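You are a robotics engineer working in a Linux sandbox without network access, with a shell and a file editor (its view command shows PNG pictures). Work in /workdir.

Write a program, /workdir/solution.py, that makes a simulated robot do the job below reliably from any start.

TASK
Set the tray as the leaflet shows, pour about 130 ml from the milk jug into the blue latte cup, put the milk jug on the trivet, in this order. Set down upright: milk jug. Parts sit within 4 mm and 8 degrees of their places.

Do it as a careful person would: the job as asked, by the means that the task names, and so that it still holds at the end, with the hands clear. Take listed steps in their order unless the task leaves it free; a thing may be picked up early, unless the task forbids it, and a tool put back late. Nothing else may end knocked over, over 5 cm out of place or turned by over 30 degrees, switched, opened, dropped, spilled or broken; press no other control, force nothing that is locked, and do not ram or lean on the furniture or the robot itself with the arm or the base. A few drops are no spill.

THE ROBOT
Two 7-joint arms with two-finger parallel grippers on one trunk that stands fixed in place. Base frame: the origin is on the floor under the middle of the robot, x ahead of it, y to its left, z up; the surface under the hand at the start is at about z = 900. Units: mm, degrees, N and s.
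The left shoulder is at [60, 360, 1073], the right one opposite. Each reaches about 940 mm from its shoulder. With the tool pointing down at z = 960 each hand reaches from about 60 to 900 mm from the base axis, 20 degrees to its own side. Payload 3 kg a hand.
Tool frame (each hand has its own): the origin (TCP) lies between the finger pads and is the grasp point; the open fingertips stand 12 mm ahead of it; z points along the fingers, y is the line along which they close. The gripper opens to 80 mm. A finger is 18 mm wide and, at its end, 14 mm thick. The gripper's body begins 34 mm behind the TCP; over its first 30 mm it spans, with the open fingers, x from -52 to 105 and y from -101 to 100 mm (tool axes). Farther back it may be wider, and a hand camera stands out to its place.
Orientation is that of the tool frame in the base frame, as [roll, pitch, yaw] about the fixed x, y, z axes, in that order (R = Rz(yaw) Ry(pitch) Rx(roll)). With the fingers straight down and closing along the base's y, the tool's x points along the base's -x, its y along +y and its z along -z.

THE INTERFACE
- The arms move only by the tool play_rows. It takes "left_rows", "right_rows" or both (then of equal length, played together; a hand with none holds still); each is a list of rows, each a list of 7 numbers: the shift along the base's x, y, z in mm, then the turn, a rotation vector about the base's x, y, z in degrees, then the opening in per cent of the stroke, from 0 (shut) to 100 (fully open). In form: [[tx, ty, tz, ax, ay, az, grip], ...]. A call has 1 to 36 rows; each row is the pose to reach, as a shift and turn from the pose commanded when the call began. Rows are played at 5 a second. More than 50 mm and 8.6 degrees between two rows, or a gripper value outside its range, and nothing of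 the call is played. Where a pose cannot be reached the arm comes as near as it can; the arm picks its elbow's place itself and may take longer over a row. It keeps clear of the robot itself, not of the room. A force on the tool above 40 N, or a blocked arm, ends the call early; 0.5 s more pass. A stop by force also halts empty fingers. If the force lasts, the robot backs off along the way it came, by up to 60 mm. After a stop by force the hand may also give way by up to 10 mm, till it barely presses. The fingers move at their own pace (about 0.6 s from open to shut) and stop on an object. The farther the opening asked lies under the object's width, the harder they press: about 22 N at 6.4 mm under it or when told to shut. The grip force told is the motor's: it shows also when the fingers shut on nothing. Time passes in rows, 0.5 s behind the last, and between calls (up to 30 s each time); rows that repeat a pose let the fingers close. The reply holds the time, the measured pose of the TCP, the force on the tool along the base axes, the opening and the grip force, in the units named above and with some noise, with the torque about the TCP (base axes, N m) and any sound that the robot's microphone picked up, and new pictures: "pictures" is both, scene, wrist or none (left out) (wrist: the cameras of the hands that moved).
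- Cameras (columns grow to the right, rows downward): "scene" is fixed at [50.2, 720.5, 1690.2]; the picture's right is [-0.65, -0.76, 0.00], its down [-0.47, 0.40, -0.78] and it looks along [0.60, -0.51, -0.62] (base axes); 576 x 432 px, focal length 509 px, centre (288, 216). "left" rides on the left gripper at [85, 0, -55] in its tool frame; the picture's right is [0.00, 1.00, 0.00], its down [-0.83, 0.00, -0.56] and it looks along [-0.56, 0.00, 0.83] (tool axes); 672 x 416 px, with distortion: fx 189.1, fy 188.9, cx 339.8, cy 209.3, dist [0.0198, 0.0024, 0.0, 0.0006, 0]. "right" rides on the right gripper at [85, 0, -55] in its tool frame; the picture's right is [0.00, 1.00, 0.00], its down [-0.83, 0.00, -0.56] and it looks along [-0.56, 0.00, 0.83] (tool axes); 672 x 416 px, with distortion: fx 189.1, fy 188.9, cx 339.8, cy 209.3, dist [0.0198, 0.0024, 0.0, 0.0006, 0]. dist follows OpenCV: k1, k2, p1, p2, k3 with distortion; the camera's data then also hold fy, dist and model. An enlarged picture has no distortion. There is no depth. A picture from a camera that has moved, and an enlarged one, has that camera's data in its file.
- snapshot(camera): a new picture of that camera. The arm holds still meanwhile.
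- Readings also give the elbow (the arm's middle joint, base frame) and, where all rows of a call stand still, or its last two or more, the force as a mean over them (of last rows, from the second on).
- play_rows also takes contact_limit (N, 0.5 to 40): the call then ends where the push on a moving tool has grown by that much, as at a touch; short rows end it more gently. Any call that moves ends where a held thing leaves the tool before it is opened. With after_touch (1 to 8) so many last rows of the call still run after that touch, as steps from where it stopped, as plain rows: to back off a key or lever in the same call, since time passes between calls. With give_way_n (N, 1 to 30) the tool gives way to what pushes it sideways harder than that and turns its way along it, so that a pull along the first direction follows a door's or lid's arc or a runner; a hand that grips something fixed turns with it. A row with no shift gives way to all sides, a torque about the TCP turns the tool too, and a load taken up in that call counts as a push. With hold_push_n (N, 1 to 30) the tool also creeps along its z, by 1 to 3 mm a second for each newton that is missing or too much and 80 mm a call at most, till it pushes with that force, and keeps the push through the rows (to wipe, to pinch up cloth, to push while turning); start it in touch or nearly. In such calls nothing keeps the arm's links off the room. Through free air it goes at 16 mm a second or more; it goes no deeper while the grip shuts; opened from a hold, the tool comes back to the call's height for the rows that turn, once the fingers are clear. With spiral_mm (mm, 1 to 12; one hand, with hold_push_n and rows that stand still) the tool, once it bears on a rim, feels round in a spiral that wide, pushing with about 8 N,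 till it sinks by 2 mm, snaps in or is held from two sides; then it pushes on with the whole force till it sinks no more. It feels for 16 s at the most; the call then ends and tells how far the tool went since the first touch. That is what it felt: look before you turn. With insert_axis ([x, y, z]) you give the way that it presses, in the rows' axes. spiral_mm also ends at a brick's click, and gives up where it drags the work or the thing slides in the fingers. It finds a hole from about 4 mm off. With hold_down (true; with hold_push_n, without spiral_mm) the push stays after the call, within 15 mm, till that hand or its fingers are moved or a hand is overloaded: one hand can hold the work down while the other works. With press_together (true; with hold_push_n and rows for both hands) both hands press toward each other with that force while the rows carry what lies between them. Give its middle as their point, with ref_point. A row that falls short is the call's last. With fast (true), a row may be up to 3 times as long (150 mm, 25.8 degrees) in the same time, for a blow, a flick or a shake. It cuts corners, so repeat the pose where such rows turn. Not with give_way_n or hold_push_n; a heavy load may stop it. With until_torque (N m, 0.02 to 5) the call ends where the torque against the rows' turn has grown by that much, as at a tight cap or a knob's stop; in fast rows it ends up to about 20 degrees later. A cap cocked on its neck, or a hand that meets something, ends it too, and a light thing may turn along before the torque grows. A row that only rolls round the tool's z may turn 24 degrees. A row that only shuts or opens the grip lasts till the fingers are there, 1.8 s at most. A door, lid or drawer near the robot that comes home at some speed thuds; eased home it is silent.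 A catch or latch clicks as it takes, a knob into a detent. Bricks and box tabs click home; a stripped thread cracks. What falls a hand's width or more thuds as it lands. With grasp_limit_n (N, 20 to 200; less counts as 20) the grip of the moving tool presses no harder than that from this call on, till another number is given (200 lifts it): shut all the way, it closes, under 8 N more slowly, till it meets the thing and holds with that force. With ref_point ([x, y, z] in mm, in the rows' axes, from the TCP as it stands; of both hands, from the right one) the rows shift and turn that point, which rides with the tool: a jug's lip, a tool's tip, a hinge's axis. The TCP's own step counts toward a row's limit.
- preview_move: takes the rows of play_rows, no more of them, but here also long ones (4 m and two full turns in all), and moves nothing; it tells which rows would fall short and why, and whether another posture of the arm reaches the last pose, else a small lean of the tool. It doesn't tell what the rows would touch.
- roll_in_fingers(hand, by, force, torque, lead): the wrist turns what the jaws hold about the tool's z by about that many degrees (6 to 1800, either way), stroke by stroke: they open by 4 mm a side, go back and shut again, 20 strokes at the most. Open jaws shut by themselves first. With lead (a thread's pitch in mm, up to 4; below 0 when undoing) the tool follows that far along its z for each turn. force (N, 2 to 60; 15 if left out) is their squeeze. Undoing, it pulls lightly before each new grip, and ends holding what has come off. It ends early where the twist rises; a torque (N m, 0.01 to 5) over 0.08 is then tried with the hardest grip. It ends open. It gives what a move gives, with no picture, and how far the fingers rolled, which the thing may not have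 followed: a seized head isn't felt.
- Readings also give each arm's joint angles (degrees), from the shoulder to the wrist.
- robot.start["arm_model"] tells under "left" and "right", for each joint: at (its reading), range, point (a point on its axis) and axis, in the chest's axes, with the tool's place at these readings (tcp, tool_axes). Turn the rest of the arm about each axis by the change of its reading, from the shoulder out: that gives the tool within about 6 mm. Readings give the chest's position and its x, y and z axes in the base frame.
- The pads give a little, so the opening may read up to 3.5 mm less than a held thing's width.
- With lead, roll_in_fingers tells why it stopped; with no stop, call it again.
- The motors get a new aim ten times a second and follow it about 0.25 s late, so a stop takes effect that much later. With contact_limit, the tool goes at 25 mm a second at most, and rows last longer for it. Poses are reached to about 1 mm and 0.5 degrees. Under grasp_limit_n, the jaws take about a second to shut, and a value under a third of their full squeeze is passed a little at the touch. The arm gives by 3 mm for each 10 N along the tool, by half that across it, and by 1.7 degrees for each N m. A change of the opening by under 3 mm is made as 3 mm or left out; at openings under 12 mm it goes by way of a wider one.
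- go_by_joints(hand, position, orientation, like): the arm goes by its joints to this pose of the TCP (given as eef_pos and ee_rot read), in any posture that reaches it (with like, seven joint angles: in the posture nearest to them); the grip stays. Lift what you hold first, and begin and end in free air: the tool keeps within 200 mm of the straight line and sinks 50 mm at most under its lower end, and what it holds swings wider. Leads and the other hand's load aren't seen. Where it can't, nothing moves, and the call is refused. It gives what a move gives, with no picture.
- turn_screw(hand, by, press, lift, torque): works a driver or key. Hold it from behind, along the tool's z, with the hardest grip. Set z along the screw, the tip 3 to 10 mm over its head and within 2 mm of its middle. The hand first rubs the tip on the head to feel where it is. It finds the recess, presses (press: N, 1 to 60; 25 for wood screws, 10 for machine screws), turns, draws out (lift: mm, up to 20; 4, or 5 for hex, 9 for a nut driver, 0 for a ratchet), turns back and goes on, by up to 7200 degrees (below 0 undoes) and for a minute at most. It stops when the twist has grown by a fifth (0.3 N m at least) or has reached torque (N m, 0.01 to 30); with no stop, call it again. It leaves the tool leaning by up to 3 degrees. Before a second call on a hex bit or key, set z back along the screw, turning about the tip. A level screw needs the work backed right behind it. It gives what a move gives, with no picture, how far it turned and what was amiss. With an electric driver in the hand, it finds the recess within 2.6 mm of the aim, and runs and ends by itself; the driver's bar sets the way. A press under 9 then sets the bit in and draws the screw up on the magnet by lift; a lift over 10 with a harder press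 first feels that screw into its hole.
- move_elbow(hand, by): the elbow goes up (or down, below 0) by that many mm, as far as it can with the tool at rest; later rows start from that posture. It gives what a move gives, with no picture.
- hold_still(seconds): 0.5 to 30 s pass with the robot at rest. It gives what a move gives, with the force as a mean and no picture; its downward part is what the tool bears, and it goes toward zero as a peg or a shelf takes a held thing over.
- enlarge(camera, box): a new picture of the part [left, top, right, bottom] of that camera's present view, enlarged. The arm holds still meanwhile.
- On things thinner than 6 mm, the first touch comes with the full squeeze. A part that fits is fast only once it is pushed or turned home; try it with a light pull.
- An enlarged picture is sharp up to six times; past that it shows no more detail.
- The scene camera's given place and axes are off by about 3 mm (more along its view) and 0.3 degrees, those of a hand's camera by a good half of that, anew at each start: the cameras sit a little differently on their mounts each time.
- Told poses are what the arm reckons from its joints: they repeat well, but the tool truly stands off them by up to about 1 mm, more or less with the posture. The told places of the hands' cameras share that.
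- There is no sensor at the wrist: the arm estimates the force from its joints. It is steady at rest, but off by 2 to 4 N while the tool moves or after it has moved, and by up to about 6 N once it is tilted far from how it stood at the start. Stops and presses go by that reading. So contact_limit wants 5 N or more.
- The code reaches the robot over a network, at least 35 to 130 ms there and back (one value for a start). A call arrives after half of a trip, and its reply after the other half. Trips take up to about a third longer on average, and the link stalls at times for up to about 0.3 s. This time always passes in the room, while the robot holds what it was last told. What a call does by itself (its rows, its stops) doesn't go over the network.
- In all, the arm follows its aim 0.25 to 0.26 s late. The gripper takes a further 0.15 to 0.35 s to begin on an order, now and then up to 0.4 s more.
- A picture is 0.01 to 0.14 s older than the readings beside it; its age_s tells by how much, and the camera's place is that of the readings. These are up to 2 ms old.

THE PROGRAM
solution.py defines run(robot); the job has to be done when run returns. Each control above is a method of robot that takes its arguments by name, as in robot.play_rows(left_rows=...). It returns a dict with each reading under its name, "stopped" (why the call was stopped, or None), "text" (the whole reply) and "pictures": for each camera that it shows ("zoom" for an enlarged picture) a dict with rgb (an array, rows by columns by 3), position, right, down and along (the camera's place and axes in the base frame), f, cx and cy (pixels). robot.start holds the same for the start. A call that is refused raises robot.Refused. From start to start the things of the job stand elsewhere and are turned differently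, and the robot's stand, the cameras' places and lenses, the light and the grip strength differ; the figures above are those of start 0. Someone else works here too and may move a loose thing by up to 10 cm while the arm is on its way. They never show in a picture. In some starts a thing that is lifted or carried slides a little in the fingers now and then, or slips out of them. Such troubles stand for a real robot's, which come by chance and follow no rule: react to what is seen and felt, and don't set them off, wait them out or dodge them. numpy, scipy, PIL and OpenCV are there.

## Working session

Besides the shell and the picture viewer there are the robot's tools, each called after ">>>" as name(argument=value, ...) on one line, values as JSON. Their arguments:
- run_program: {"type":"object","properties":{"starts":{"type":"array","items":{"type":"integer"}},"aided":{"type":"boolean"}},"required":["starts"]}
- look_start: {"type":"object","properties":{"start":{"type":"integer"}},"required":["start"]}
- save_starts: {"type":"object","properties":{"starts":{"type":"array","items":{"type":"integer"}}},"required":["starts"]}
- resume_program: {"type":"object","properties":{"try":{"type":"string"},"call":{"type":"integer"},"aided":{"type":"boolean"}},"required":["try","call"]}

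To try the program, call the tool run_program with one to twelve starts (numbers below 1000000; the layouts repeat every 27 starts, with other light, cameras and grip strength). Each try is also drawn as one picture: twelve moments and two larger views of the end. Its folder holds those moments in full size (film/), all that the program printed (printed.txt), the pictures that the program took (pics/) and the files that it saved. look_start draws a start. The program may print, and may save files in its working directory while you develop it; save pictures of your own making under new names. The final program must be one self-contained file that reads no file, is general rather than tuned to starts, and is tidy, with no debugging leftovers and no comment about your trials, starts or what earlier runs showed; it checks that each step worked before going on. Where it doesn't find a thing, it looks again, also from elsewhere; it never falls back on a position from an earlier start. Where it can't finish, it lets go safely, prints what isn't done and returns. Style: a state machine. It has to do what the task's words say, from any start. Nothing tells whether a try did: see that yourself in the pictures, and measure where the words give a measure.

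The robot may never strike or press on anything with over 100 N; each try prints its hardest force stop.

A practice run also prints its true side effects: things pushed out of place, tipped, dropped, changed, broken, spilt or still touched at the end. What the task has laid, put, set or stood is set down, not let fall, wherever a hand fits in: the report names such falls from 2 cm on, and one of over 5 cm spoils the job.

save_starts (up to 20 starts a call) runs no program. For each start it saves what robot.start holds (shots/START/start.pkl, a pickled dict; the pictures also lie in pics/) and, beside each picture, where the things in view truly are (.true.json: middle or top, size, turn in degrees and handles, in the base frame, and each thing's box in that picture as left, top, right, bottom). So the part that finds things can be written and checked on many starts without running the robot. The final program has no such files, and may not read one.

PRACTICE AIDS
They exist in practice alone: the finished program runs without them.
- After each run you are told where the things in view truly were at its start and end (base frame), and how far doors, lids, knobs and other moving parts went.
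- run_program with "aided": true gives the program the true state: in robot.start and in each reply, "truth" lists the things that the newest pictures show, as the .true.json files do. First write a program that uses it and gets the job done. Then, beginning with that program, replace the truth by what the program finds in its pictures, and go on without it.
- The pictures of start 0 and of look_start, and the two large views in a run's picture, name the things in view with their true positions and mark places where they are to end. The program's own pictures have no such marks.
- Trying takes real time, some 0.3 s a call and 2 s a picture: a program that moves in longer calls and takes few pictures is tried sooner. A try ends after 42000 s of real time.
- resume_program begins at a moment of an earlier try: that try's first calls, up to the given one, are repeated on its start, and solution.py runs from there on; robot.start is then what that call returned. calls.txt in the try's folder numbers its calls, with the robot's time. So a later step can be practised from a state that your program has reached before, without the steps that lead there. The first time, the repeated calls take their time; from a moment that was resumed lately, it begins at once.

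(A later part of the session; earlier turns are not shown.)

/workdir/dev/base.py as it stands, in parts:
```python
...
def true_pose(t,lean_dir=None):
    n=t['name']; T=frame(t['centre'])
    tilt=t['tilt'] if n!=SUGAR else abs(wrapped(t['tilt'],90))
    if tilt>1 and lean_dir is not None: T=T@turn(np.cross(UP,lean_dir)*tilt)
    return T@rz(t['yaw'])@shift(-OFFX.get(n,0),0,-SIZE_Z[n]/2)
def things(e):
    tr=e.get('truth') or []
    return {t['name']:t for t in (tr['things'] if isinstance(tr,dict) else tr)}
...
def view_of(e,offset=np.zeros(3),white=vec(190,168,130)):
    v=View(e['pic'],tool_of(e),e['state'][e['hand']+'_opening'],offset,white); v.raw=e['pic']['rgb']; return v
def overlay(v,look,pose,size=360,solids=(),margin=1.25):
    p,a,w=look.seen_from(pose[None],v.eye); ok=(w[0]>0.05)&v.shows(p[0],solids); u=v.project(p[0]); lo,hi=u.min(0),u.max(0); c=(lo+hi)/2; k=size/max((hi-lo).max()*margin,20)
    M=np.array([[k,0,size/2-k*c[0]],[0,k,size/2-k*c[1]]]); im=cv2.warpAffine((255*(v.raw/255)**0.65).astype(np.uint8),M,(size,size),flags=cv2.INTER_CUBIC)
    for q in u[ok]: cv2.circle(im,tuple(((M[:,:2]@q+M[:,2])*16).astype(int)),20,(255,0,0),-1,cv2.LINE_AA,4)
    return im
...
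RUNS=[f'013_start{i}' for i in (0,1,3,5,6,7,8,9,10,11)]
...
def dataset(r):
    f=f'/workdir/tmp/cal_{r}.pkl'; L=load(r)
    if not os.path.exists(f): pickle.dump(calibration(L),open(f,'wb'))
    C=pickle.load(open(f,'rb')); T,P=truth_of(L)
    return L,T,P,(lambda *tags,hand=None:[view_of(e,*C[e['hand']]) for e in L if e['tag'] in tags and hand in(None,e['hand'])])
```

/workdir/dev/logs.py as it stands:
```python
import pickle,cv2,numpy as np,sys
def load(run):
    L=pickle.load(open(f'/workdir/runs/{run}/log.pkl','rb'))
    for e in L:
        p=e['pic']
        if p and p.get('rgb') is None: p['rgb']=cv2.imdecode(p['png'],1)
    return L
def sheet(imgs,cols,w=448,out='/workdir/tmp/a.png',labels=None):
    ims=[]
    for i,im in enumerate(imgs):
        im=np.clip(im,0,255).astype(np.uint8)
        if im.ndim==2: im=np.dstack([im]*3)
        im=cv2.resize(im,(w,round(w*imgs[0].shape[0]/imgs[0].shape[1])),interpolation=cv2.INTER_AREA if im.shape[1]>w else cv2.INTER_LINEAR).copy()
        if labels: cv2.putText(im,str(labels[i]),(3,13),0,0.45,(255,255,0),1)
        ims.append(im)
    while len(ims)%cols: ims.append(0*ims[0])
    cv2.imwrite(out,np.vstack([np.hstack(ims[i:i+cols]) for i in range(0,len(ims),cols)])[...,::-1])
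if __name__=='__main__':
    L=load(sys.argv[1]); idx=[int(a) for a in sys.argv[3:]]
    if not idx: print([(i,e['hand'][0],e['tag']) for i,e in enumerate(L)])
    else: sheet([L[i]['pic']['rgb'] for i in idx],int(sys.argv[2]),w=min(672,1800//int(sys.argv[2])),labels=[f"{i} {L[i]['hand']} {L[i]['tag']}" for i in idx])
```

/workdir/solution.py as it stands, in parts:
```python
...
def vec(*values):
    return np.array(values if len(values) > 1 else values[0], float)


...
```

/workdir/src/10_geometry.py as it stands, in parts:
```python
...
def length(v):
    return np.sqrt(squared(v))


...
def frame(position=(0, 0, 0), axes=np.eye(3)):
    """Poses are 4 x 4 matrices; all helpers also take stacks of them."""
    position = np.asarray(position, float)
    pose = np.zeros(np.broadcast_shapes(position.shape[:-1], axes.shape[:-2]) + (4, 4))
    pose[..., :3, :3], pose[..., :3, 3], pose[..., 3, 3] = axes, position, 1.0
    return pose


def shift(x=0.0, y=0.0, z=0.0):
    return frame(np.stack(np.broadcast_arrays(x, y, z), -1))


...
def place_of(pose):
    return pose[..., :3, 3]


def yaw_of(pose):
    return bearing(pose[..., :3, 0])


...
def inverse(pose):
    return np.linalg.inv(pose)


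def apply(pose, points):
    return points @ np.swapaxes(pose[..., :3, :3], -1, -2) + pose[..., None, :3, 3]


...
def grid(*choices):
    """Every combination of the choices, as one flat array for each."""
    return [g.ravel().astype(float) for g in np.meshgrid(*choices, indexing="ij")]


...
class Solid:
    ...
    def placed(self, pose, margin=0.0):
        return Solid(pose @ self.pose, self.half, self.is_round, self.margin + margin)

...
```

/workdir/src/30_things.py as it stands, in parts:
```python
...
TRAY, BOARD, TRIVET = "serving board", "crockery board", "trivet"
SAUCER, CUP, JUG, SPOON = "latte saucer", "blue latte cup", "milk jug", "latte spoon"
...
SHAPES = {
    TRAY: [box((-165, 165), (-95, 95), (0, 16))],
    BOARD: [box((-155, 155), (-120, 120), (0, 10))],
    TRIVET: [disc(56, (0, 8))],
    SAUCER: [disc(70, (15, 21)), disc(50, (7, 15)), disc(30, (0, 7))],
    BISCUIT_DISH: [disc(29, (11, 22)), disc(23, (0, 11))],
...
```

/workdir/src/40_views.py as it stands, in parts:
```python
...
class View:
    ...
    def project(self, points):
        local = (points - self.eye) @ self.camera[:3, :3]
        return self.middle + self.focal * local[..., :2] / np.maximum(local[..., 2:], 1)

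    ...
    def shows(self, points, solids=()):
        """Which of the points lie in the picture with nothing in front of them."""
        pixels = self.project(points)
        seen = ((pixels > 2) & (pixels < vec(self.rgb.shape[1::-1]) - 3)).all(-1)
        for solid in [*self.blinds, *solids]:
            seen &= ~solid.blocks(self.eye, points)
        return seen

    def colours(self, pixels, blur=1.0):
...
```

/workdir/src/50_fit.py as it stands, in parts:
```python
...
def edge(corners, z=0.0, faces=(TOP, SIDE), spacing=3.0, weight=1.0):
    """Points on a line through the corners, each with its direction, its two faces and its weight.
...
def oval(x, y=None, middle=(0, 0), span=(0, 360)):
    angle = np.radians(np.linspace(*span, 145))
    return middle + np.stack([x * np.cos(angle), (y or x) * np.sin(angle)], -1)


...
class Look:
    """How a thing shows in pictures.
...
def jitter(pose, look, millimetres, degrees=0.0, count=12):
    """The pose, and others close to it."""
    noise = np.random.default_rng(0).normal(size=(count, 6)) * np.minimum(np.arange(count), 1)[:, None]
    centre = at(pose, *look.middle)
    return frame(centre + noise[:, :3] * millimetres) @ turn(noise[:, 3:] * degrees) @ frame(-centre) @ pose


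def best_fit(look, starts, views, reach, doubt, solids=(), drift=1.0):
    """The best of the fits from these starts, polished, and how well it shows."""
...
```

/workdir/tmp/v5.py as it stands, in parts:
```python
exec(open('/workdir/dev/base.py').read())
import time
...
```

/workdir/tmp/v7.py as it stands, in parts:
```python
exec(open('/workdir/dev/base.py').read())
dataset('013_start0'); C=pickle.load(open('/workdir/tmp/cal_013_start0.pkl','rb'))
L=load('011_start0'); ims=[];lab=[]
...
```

View /workdir/tmp/a.png

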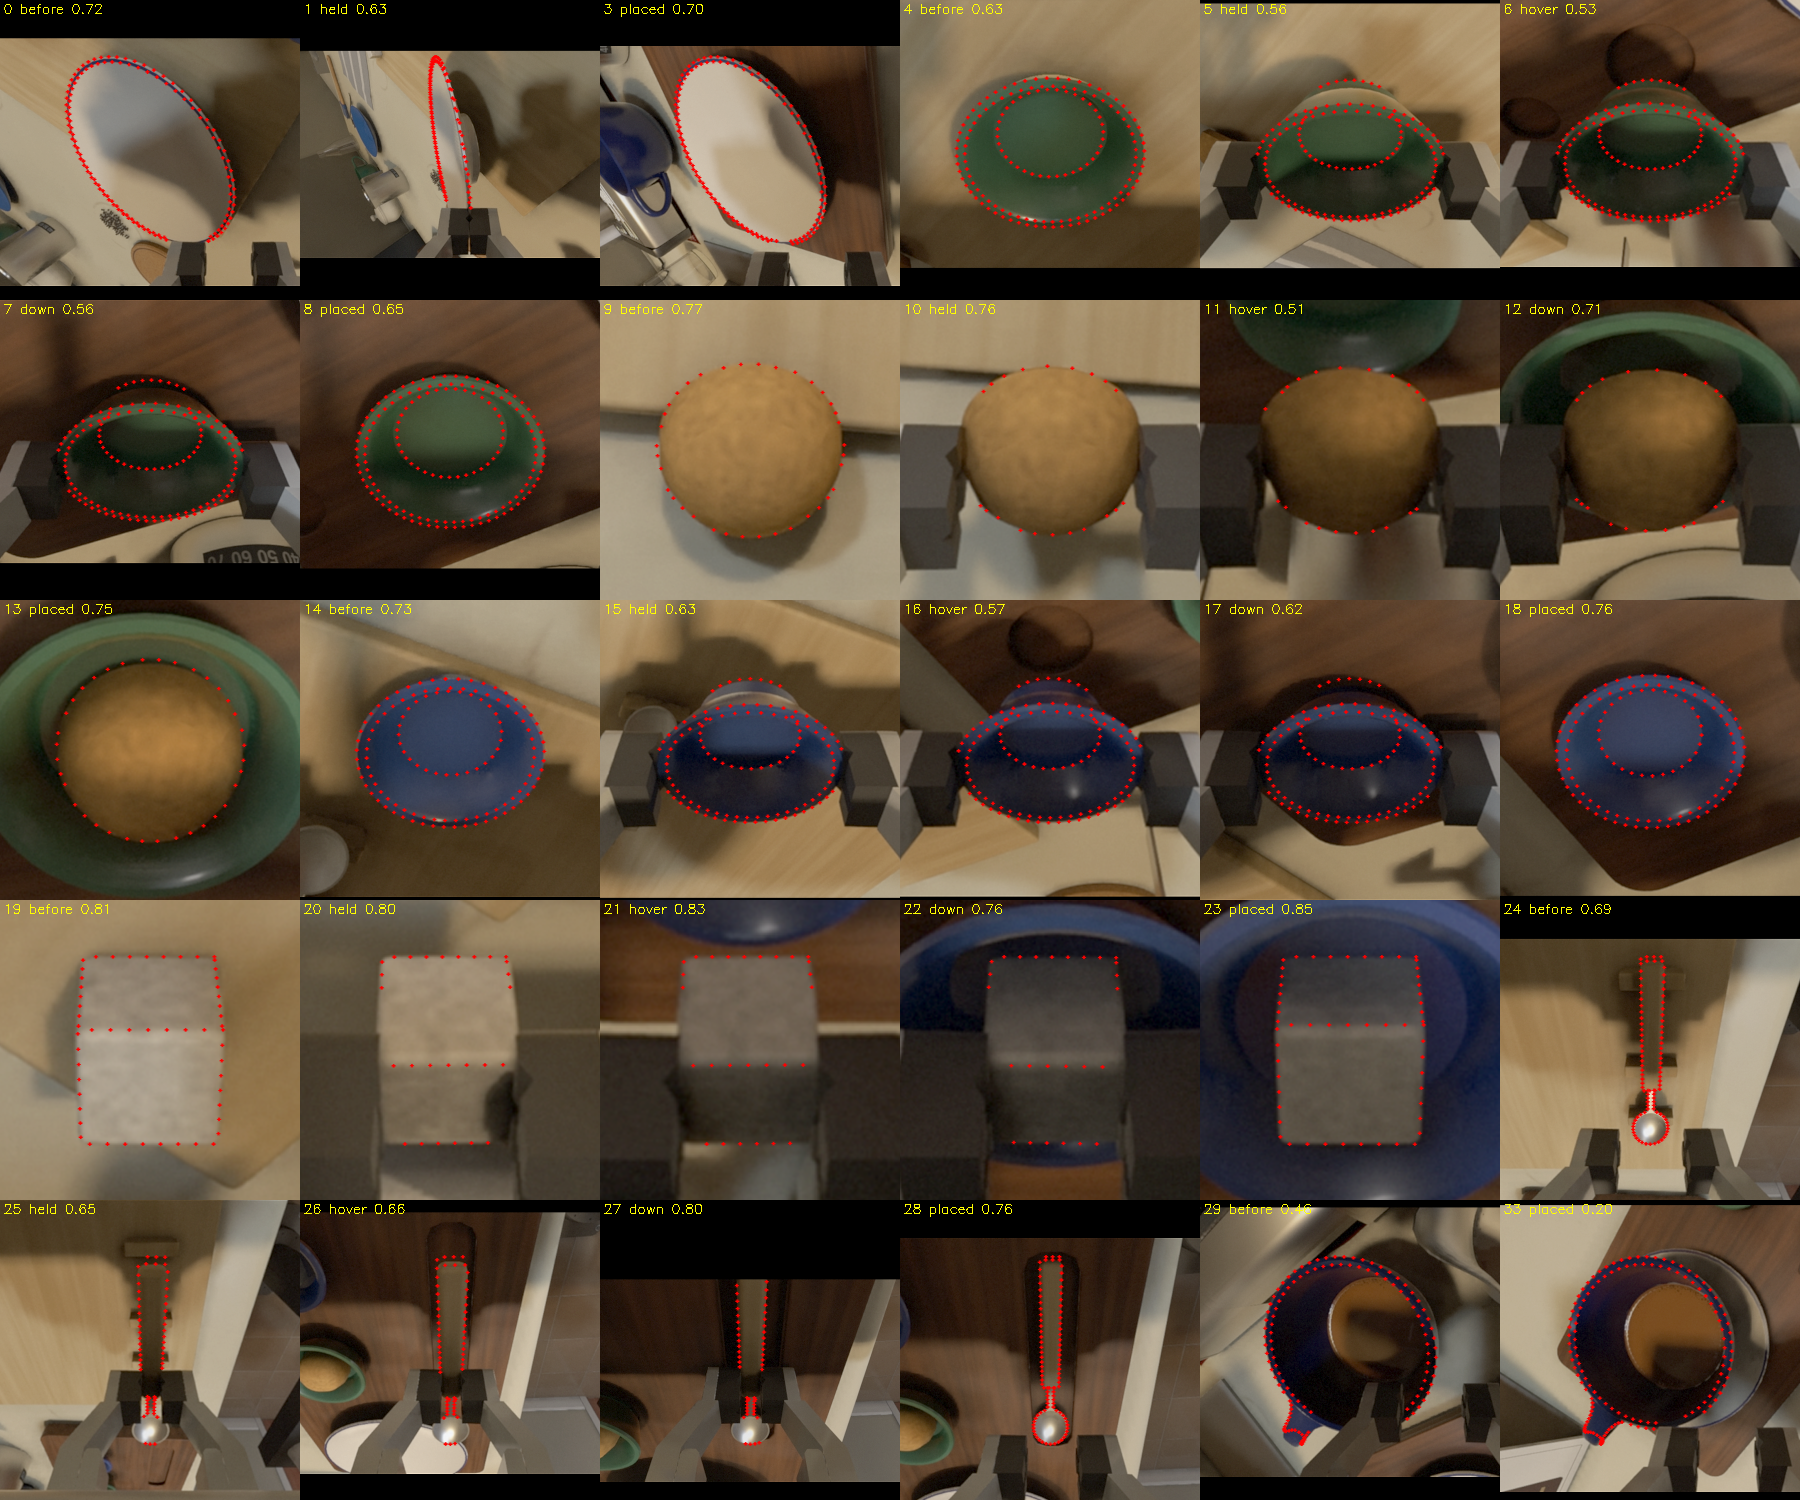

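```bash
cd /workdir && cat > tmp/l1.py <<'E'
exec(open('/workdir/dev/base.py').read())
C=pickle.load(open('/workdir/tmp/cal_013_start0.pkl','rb'))
def ringscan(v,cup,zs,rs,rim=46,top=65,solids=()):
    z,r=grid(zs,rs); c=oval(1.0)[:-1:2]
    def pts(dr): return np.concatenate([(r[:,None,None]+dr)*c,np.broadcast_to(z[:,None,None],(len(z),len(c),1))],-1)
    p=pts(0); eye=apply(inverse(cup),v.eye[None])[0]
    q=p+(eye-p)*((top-p[...,2:])/(eye[2]-p[...,2:])); ok=(length(q[...,:2])<rim-2)&v.shows(apply(cup,p),solids)
    a,b=[v.colours(v.project(apply(cup,pts(d))),0.7).mean(-1) for d in(-0.5,0.5)]
    s=(np.clip(a-b,-0.15,0.15)*ok).sum(1)/np.maximum(ok.sum(1),20); k=np.argmax(s); return z[k],r[k],s[k],ok[k].mean()
if __name__=='__main__':
  L=load('012_start0'); ims=[];lab=[]
  for i in(8,25,27,29,31,33,35):
    e=L[i]; v=view_of(e,*C['left']); P=true_pose(things(e)[CUP])
    Q,s=best_fit(LOOKS[CUP],jitter(P,LOOKS[CUP],1.5),[v],2,vec(5,5,1,1,1,3),drift=0)
    z,r,sc,ok=ringscan(v,Q,np.arange(15,60,.25),np.arange(28,47,.2))
    print(i,e['tag'],e['state']['time_s'],'fit %.2f'%s,place_of(Q)-place_of(P),'z %.2f r %.2f s %.3f ok %.2f'%(z,r,sc,ok),'eye',(v.eye-place_of(Q)).round())
    ims.append(overlay(v,Look([edge(oval(r),z,[TOP],5),edge(oval(50),64,[TOP],8)]),Q,450,margin=1.3)); lab.append(e['tag'])
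  sheet(ims,4,450,labels=lab)
  for r in RUNS:
    L,T,P,views=dataset(r); vs=views(CUP); out=[]
    for v in vs:
        Q,s=best_fit(LOOKS[CUP],jitter(P[CUP],LOOKS[CUP],1.5),[v],2,vec(5,5,.3,.1,.1,3),drift=0)
        out.append(ringscan(v,Q,np.arange(15,45,.25),np.arange(28,47,.2))[:2])
    v=views(JUG)[0]; Q,s=best_fit(LOOKS[JUG],jitter(P[JUG],LOOKS[JUG],1.5),[v],2,vec(5,5,.3,.1,.1,3),drift=0)
    print(r,*np.array(out),'jug',np.array(ringscan(v,Q,np.arange(30,90,.5),np.arange(38,44,.25),39.5,109)))
E
python3 tmp/l1.py; grep -n -i -E "ml|level|spill|drop" runs/012_start0/printed.txt | head
```

```text
8 cup empty 181.7 fit 0.69 [ 1.87 -0.95  0.23] z 21.25 r 39.20 s 0.149 ok 0.32 eye [-359.  258.  404.]
25 pour 51 212.1 fit 0.49 [ 0.84 -0.5   0.85] z 18.50 r 40.60 s 0.110 ok 0.31 eye [-358.  257.  403.]
27 pour 54 214.8 fit 0.34 [ 4.43 -1.92 -1.2 ] z 21.25 r 40.80 s 0.116 ok 0.32 eye [-362.  259.  405.]
29 pour 57 217.5 fit 0.14 [ 3.69 -0.19 -0.02] z 30.50 r 38.60 s 0.092 ok 0.40 eye [-361.  257.  404.]
31 pour 60 220.2 fit 0.13 [ 1.98 -1.23 -0.  ] z 30.75 r 45.40 s 0.099 ok 0.36 eye [-360.  258.  404.]
33 wait 224.8 fit 0.07 [ 4.74 -1.78 -1.23] z 35.00 r 42.20 s 0.095 ok 0.40 eye [-362.  258.  405.]
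35 cup full 229.6 fit 0.07 [ 3.58 -1.42 -0.8 ] z 36.50 r 41.80 s 0.089 ok 0.31 eye [-361.  258.  405.]
013_start0 [21.5 39. ] [21.75 39.  ] jug [43.5  40.    0.14  0.26]
013_start1 [22. 39.] [21.  38.8] jug [49.5  40.75  0.15  0.29]
013_start3 [21.25 38.8 ] [21.25 38.8 ] jug [49.5  39.5   0.14  0.28]
013_start5 [21.75 39.  ] [21.5 38.8] jug [49.   40.5   0.14  0.29]
013_start6 [21.75 39.  ] [21.75 38.8 ] jug [55.   41.    0.13  0.32]
013_start7 [21.25 39.  ] [22.  38.6] jug [53.5  40.75  0.15  0.29]
013_start8 [22.25 38.8 ] [22.  38.6] jug [53.5  40.25  0.14  0.32]
013_start9 [21.75 38.8 ] [21.  39.2] jug [50.   41.    0.15  0.29]
013_start10 [21.75 38.8 ] [20.5 39.2] jug [55.   40.75  0.15  0.29]
013_start11 [21.25 39.  ] [21.5 38.8] jug [43.   39.75  0.15  0.28]
```

View /workdir/tmp/a.png

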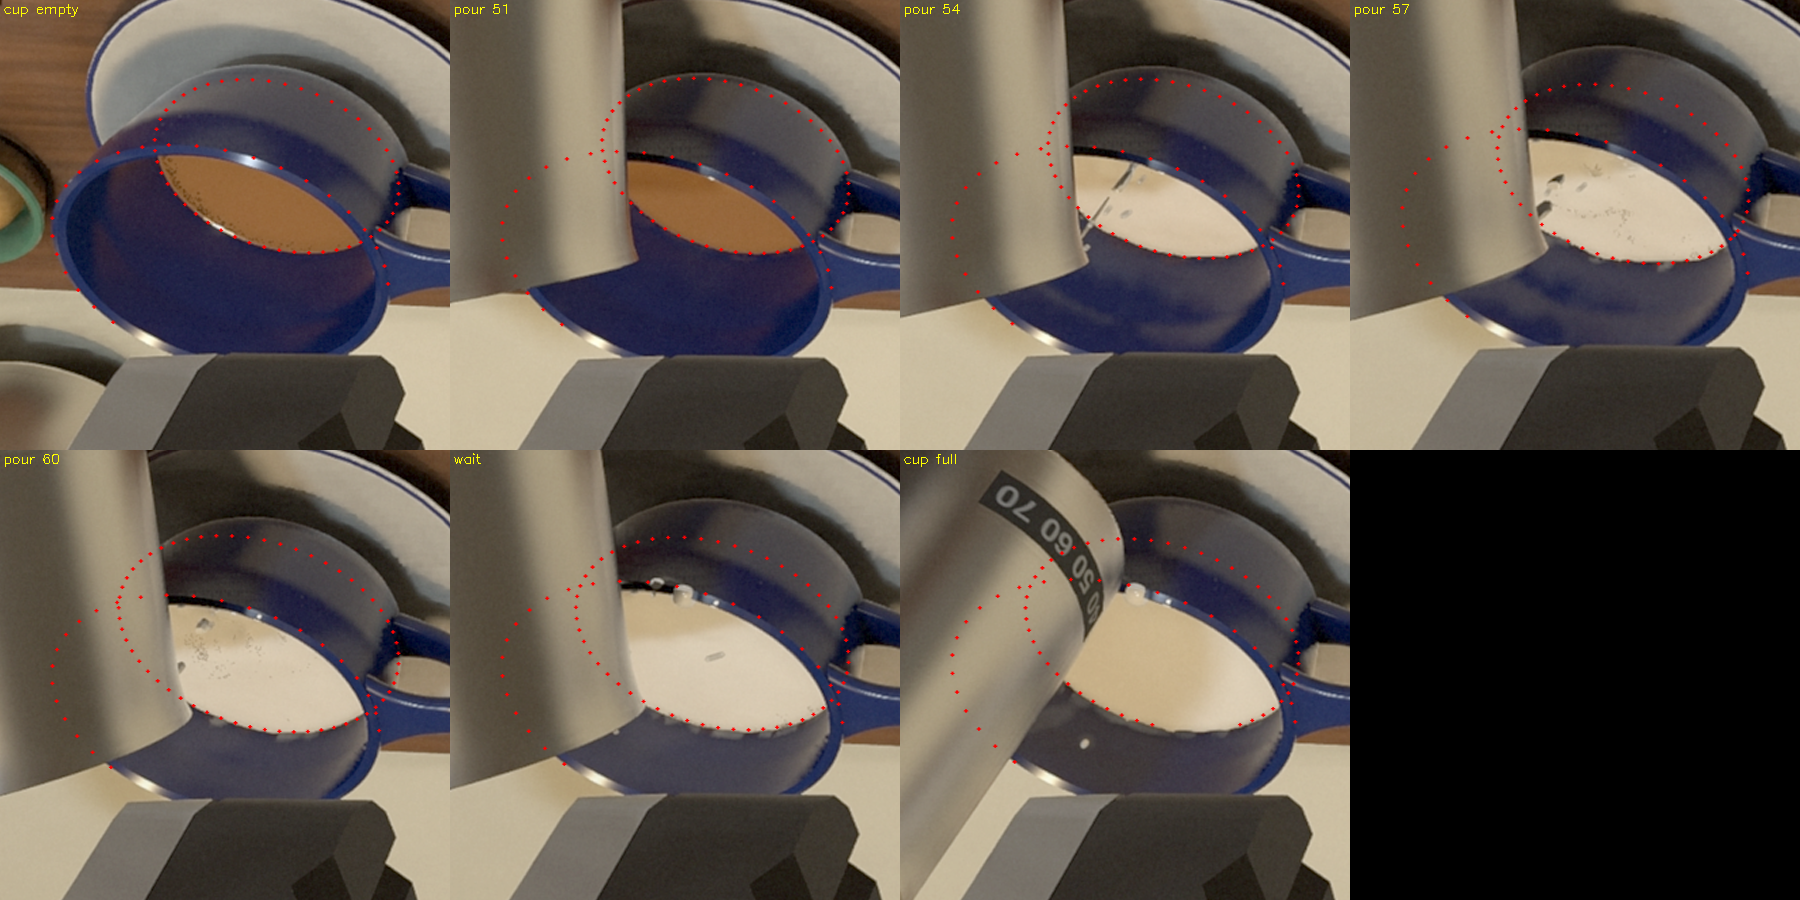

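```bash
cd /workdir && cat > tmp/c6.py <<'E'
exec(open('/workdir/dev/base.py').read())
def ortho(v,P,x,y,z,res=1.8):
    a,b=np.meshgrid(np.arange(*x,1/res),np.arange(*y,1/res),indexing='ij')
    im=v.colours(v.project(apply(P,np.stack([a,b,0*a+z],-1).reshape(-1,3))).reshape(a.shape+(2,)),0.7); im=(255*np.clip(im/1.3,0,1)**0.6).astype(np.uint8).copy()
    for gx in range(int(np.ceil(x[0]/20))*20,x[1],20):
        for gy in range(int(np.ceil(y[0]/20))*20,y[1],20): cv2.circle(im,(int((gy-y[0])*res),int((gx-x[0])*res)),1 if gx and gy else 2,(255,0,0) if gx and gy else (0,255,0),-1)
    return im
ims=[];lab=[]
for r in RUNS[1:4]:
    L,T,P,views=dataset(r); pb=[t for t in json.load(open(f"/workdir/shots/{r[9:]}/pics/000_scene.true.json"))['things'] if t['name']=='power button'] if 'power button' not in T else [T['power button']]
    M=shift(*pb[0]['centre'][:2],900); print(pb[0]['centre'],pb[0]['yaw'])
    for v in views('back'): ims.append(ortho(v,M,(-110,110),(-210,125),61)); lab.append(r)
sheet(ims[0::2]+ims[1::2],3,600,labels=lab[0::2]+lab[1::2])
E
python3 tmp/c6.py; python3 - <<'E'
import pickle,numpy as np
a=np.array([[*s['left_eef_pos'],*s['right_eef_pos'],*s['left_ee_rot'],*s['right_ee_rot']] for s in [pickle.load(open(f'/workdir/shots/{i}/start.pkl','rb')) for i in range(27)]])
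a[:,[6,8,9,11]]%=360
print(a.min(0).round(),a.max(0).round())
E
```

```text
[ 402.  121. 1236.  441. -344. 1237.  180.   -0.  180.  180.    0.  180.] [ 610.  389. 1343.  633. -110. 1342.  180.    0.  180.  180.    0.  180.]Traceback (most recent call last):
  File "/workdir/tmp/c6.py", line 11, in <module>
    M=shift(*pb[0]['centre'][:2],900); print(pb[0]['centre'],pb[0]['yaw'])
                                                             ~~~~~^^^^^^^
KeyError: 'yaw'
```

View /workdir/tmp/a.png

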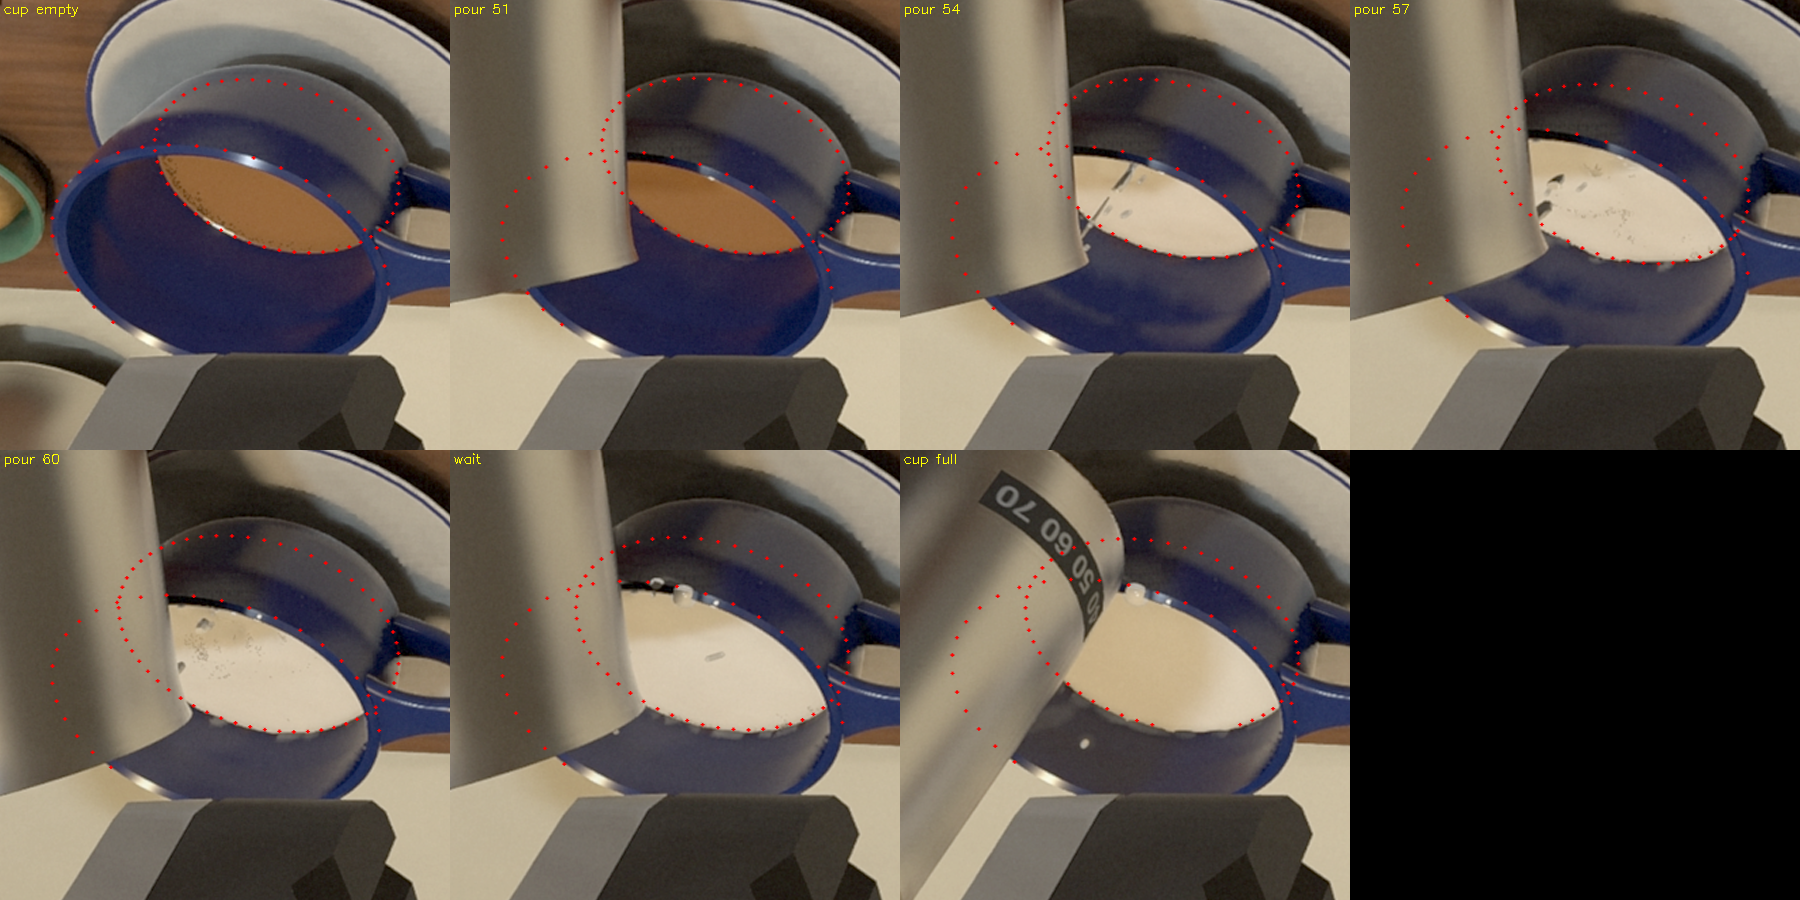

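```bash
cd /workdir && sed -i "s/,pb\[0\]\['yaw'\])/)/" tmp/c6.py && python3 tmp/c6.py
```

```text
[852.0, 374.0, 1192.0]
[802.0, 324.0, 1192.0]
[902.0, 374.0, 1192.0]
```

View /workdir/tmp/a.png

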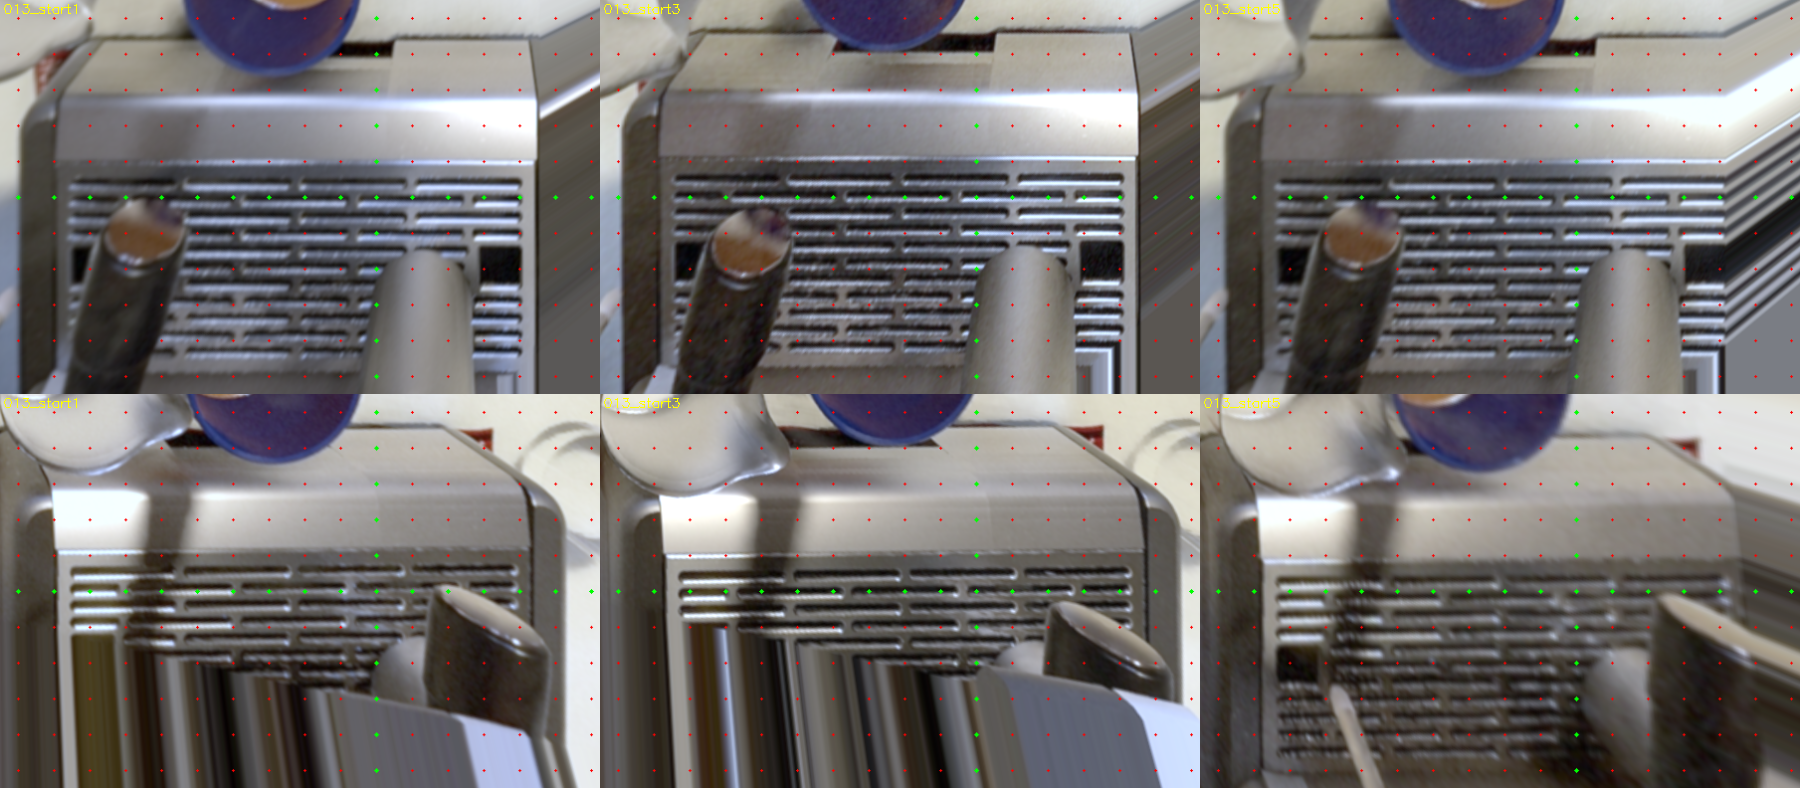

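```bash
cd /workdir && cat > tmp/v8.py <<'E'
exec(open('/workdir/dev/base.py').read())
M_=Look([edge([(-21,-175),(-21,86)],63,spacing=8),edge([(-52,-178),(20,-178)],63,[TOP],4),edge([(-52,88.5),(20,88.5)],63,[TOP],4),
  edge([(-38,-196),(20,-196)],58,[TOP],5,0.6),edge([(-38,106),(20,106)],58,[TOP],5,0.6),edge([(-57,-175),(-57,86)],8,[(-1,0,0)],10,0.7),
  *[edge([(-57,y,12),(-57,y,55)],faces=[(-1,0,0)],spacing=5) for y in(-178,88.5)]])
ims=[];lab=[]
for r in RUNS:
    L,T,P,views=dataset(r); t=place_of(P[TRAY]); pb=T.get('power button',{'centre':(t+vec(305,108,0))})['centre']
    vs=views('back'); st=frame(t+vec(305,108,0))@shift(*grid(range(-42,43,7),range(-40,41,10)))
    occ=[q.placed(P[n]) for n in(CUP,JUG) for q in SHAPES[n]]
    Q,s=fit(M_,st,vs,3,vec(20,20,1.5,.1,.1,1),occ); b=np.argmax(s); far=length(place_of(Q)-place_of(Q[b]))>6
    print(r,'power button' in T,place_of(Q[b])-(pb[0],pb[1],900),'%.1f'%yaw_of(Q[b]),'%.2f next %.2f'%(s[b],s[far].max()))
    if len(ims)<4:
        for v in vs: ims.append(overlay(v,M_,Q[b],450,occ,1.1))
sheet(ims,4,450)
E
python3 tmp/v8.py
```

```text
013_start0 True [ 1.6   2.28 -0.44] 0.1 0.60 next 0.55
013_start1 True [ 0.89  0.44 -1.27] 0.0 0.61 next 0.50
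013_start3 True [-2.16  3.26  0.41] 0.3 0.61 next 0.54
013_start5 True [ 1.59  2.64 -0.56] 0.5 0.66 next 0.55
013_start6 True [ 2.28  2.7  -1.27] 0.1 0.62 next 0.50
013_start7 True [ 1.99  0.97 -1.95] -0.0 0.60 next 0.55
013_start8 True [ 1.64  2.91 -0.06] 0.1 0.61 next 0.55
013_start9 True [-0.    2.81 -0.59] -0.3 0.58 next 0.54
013_start10 True [ 1.77  1.91 -0.23] -0.1 0.58 next 0.49
013_start11 True [ 1.4   2.05 -0.21] 0.3 0.58 next 0.55
```

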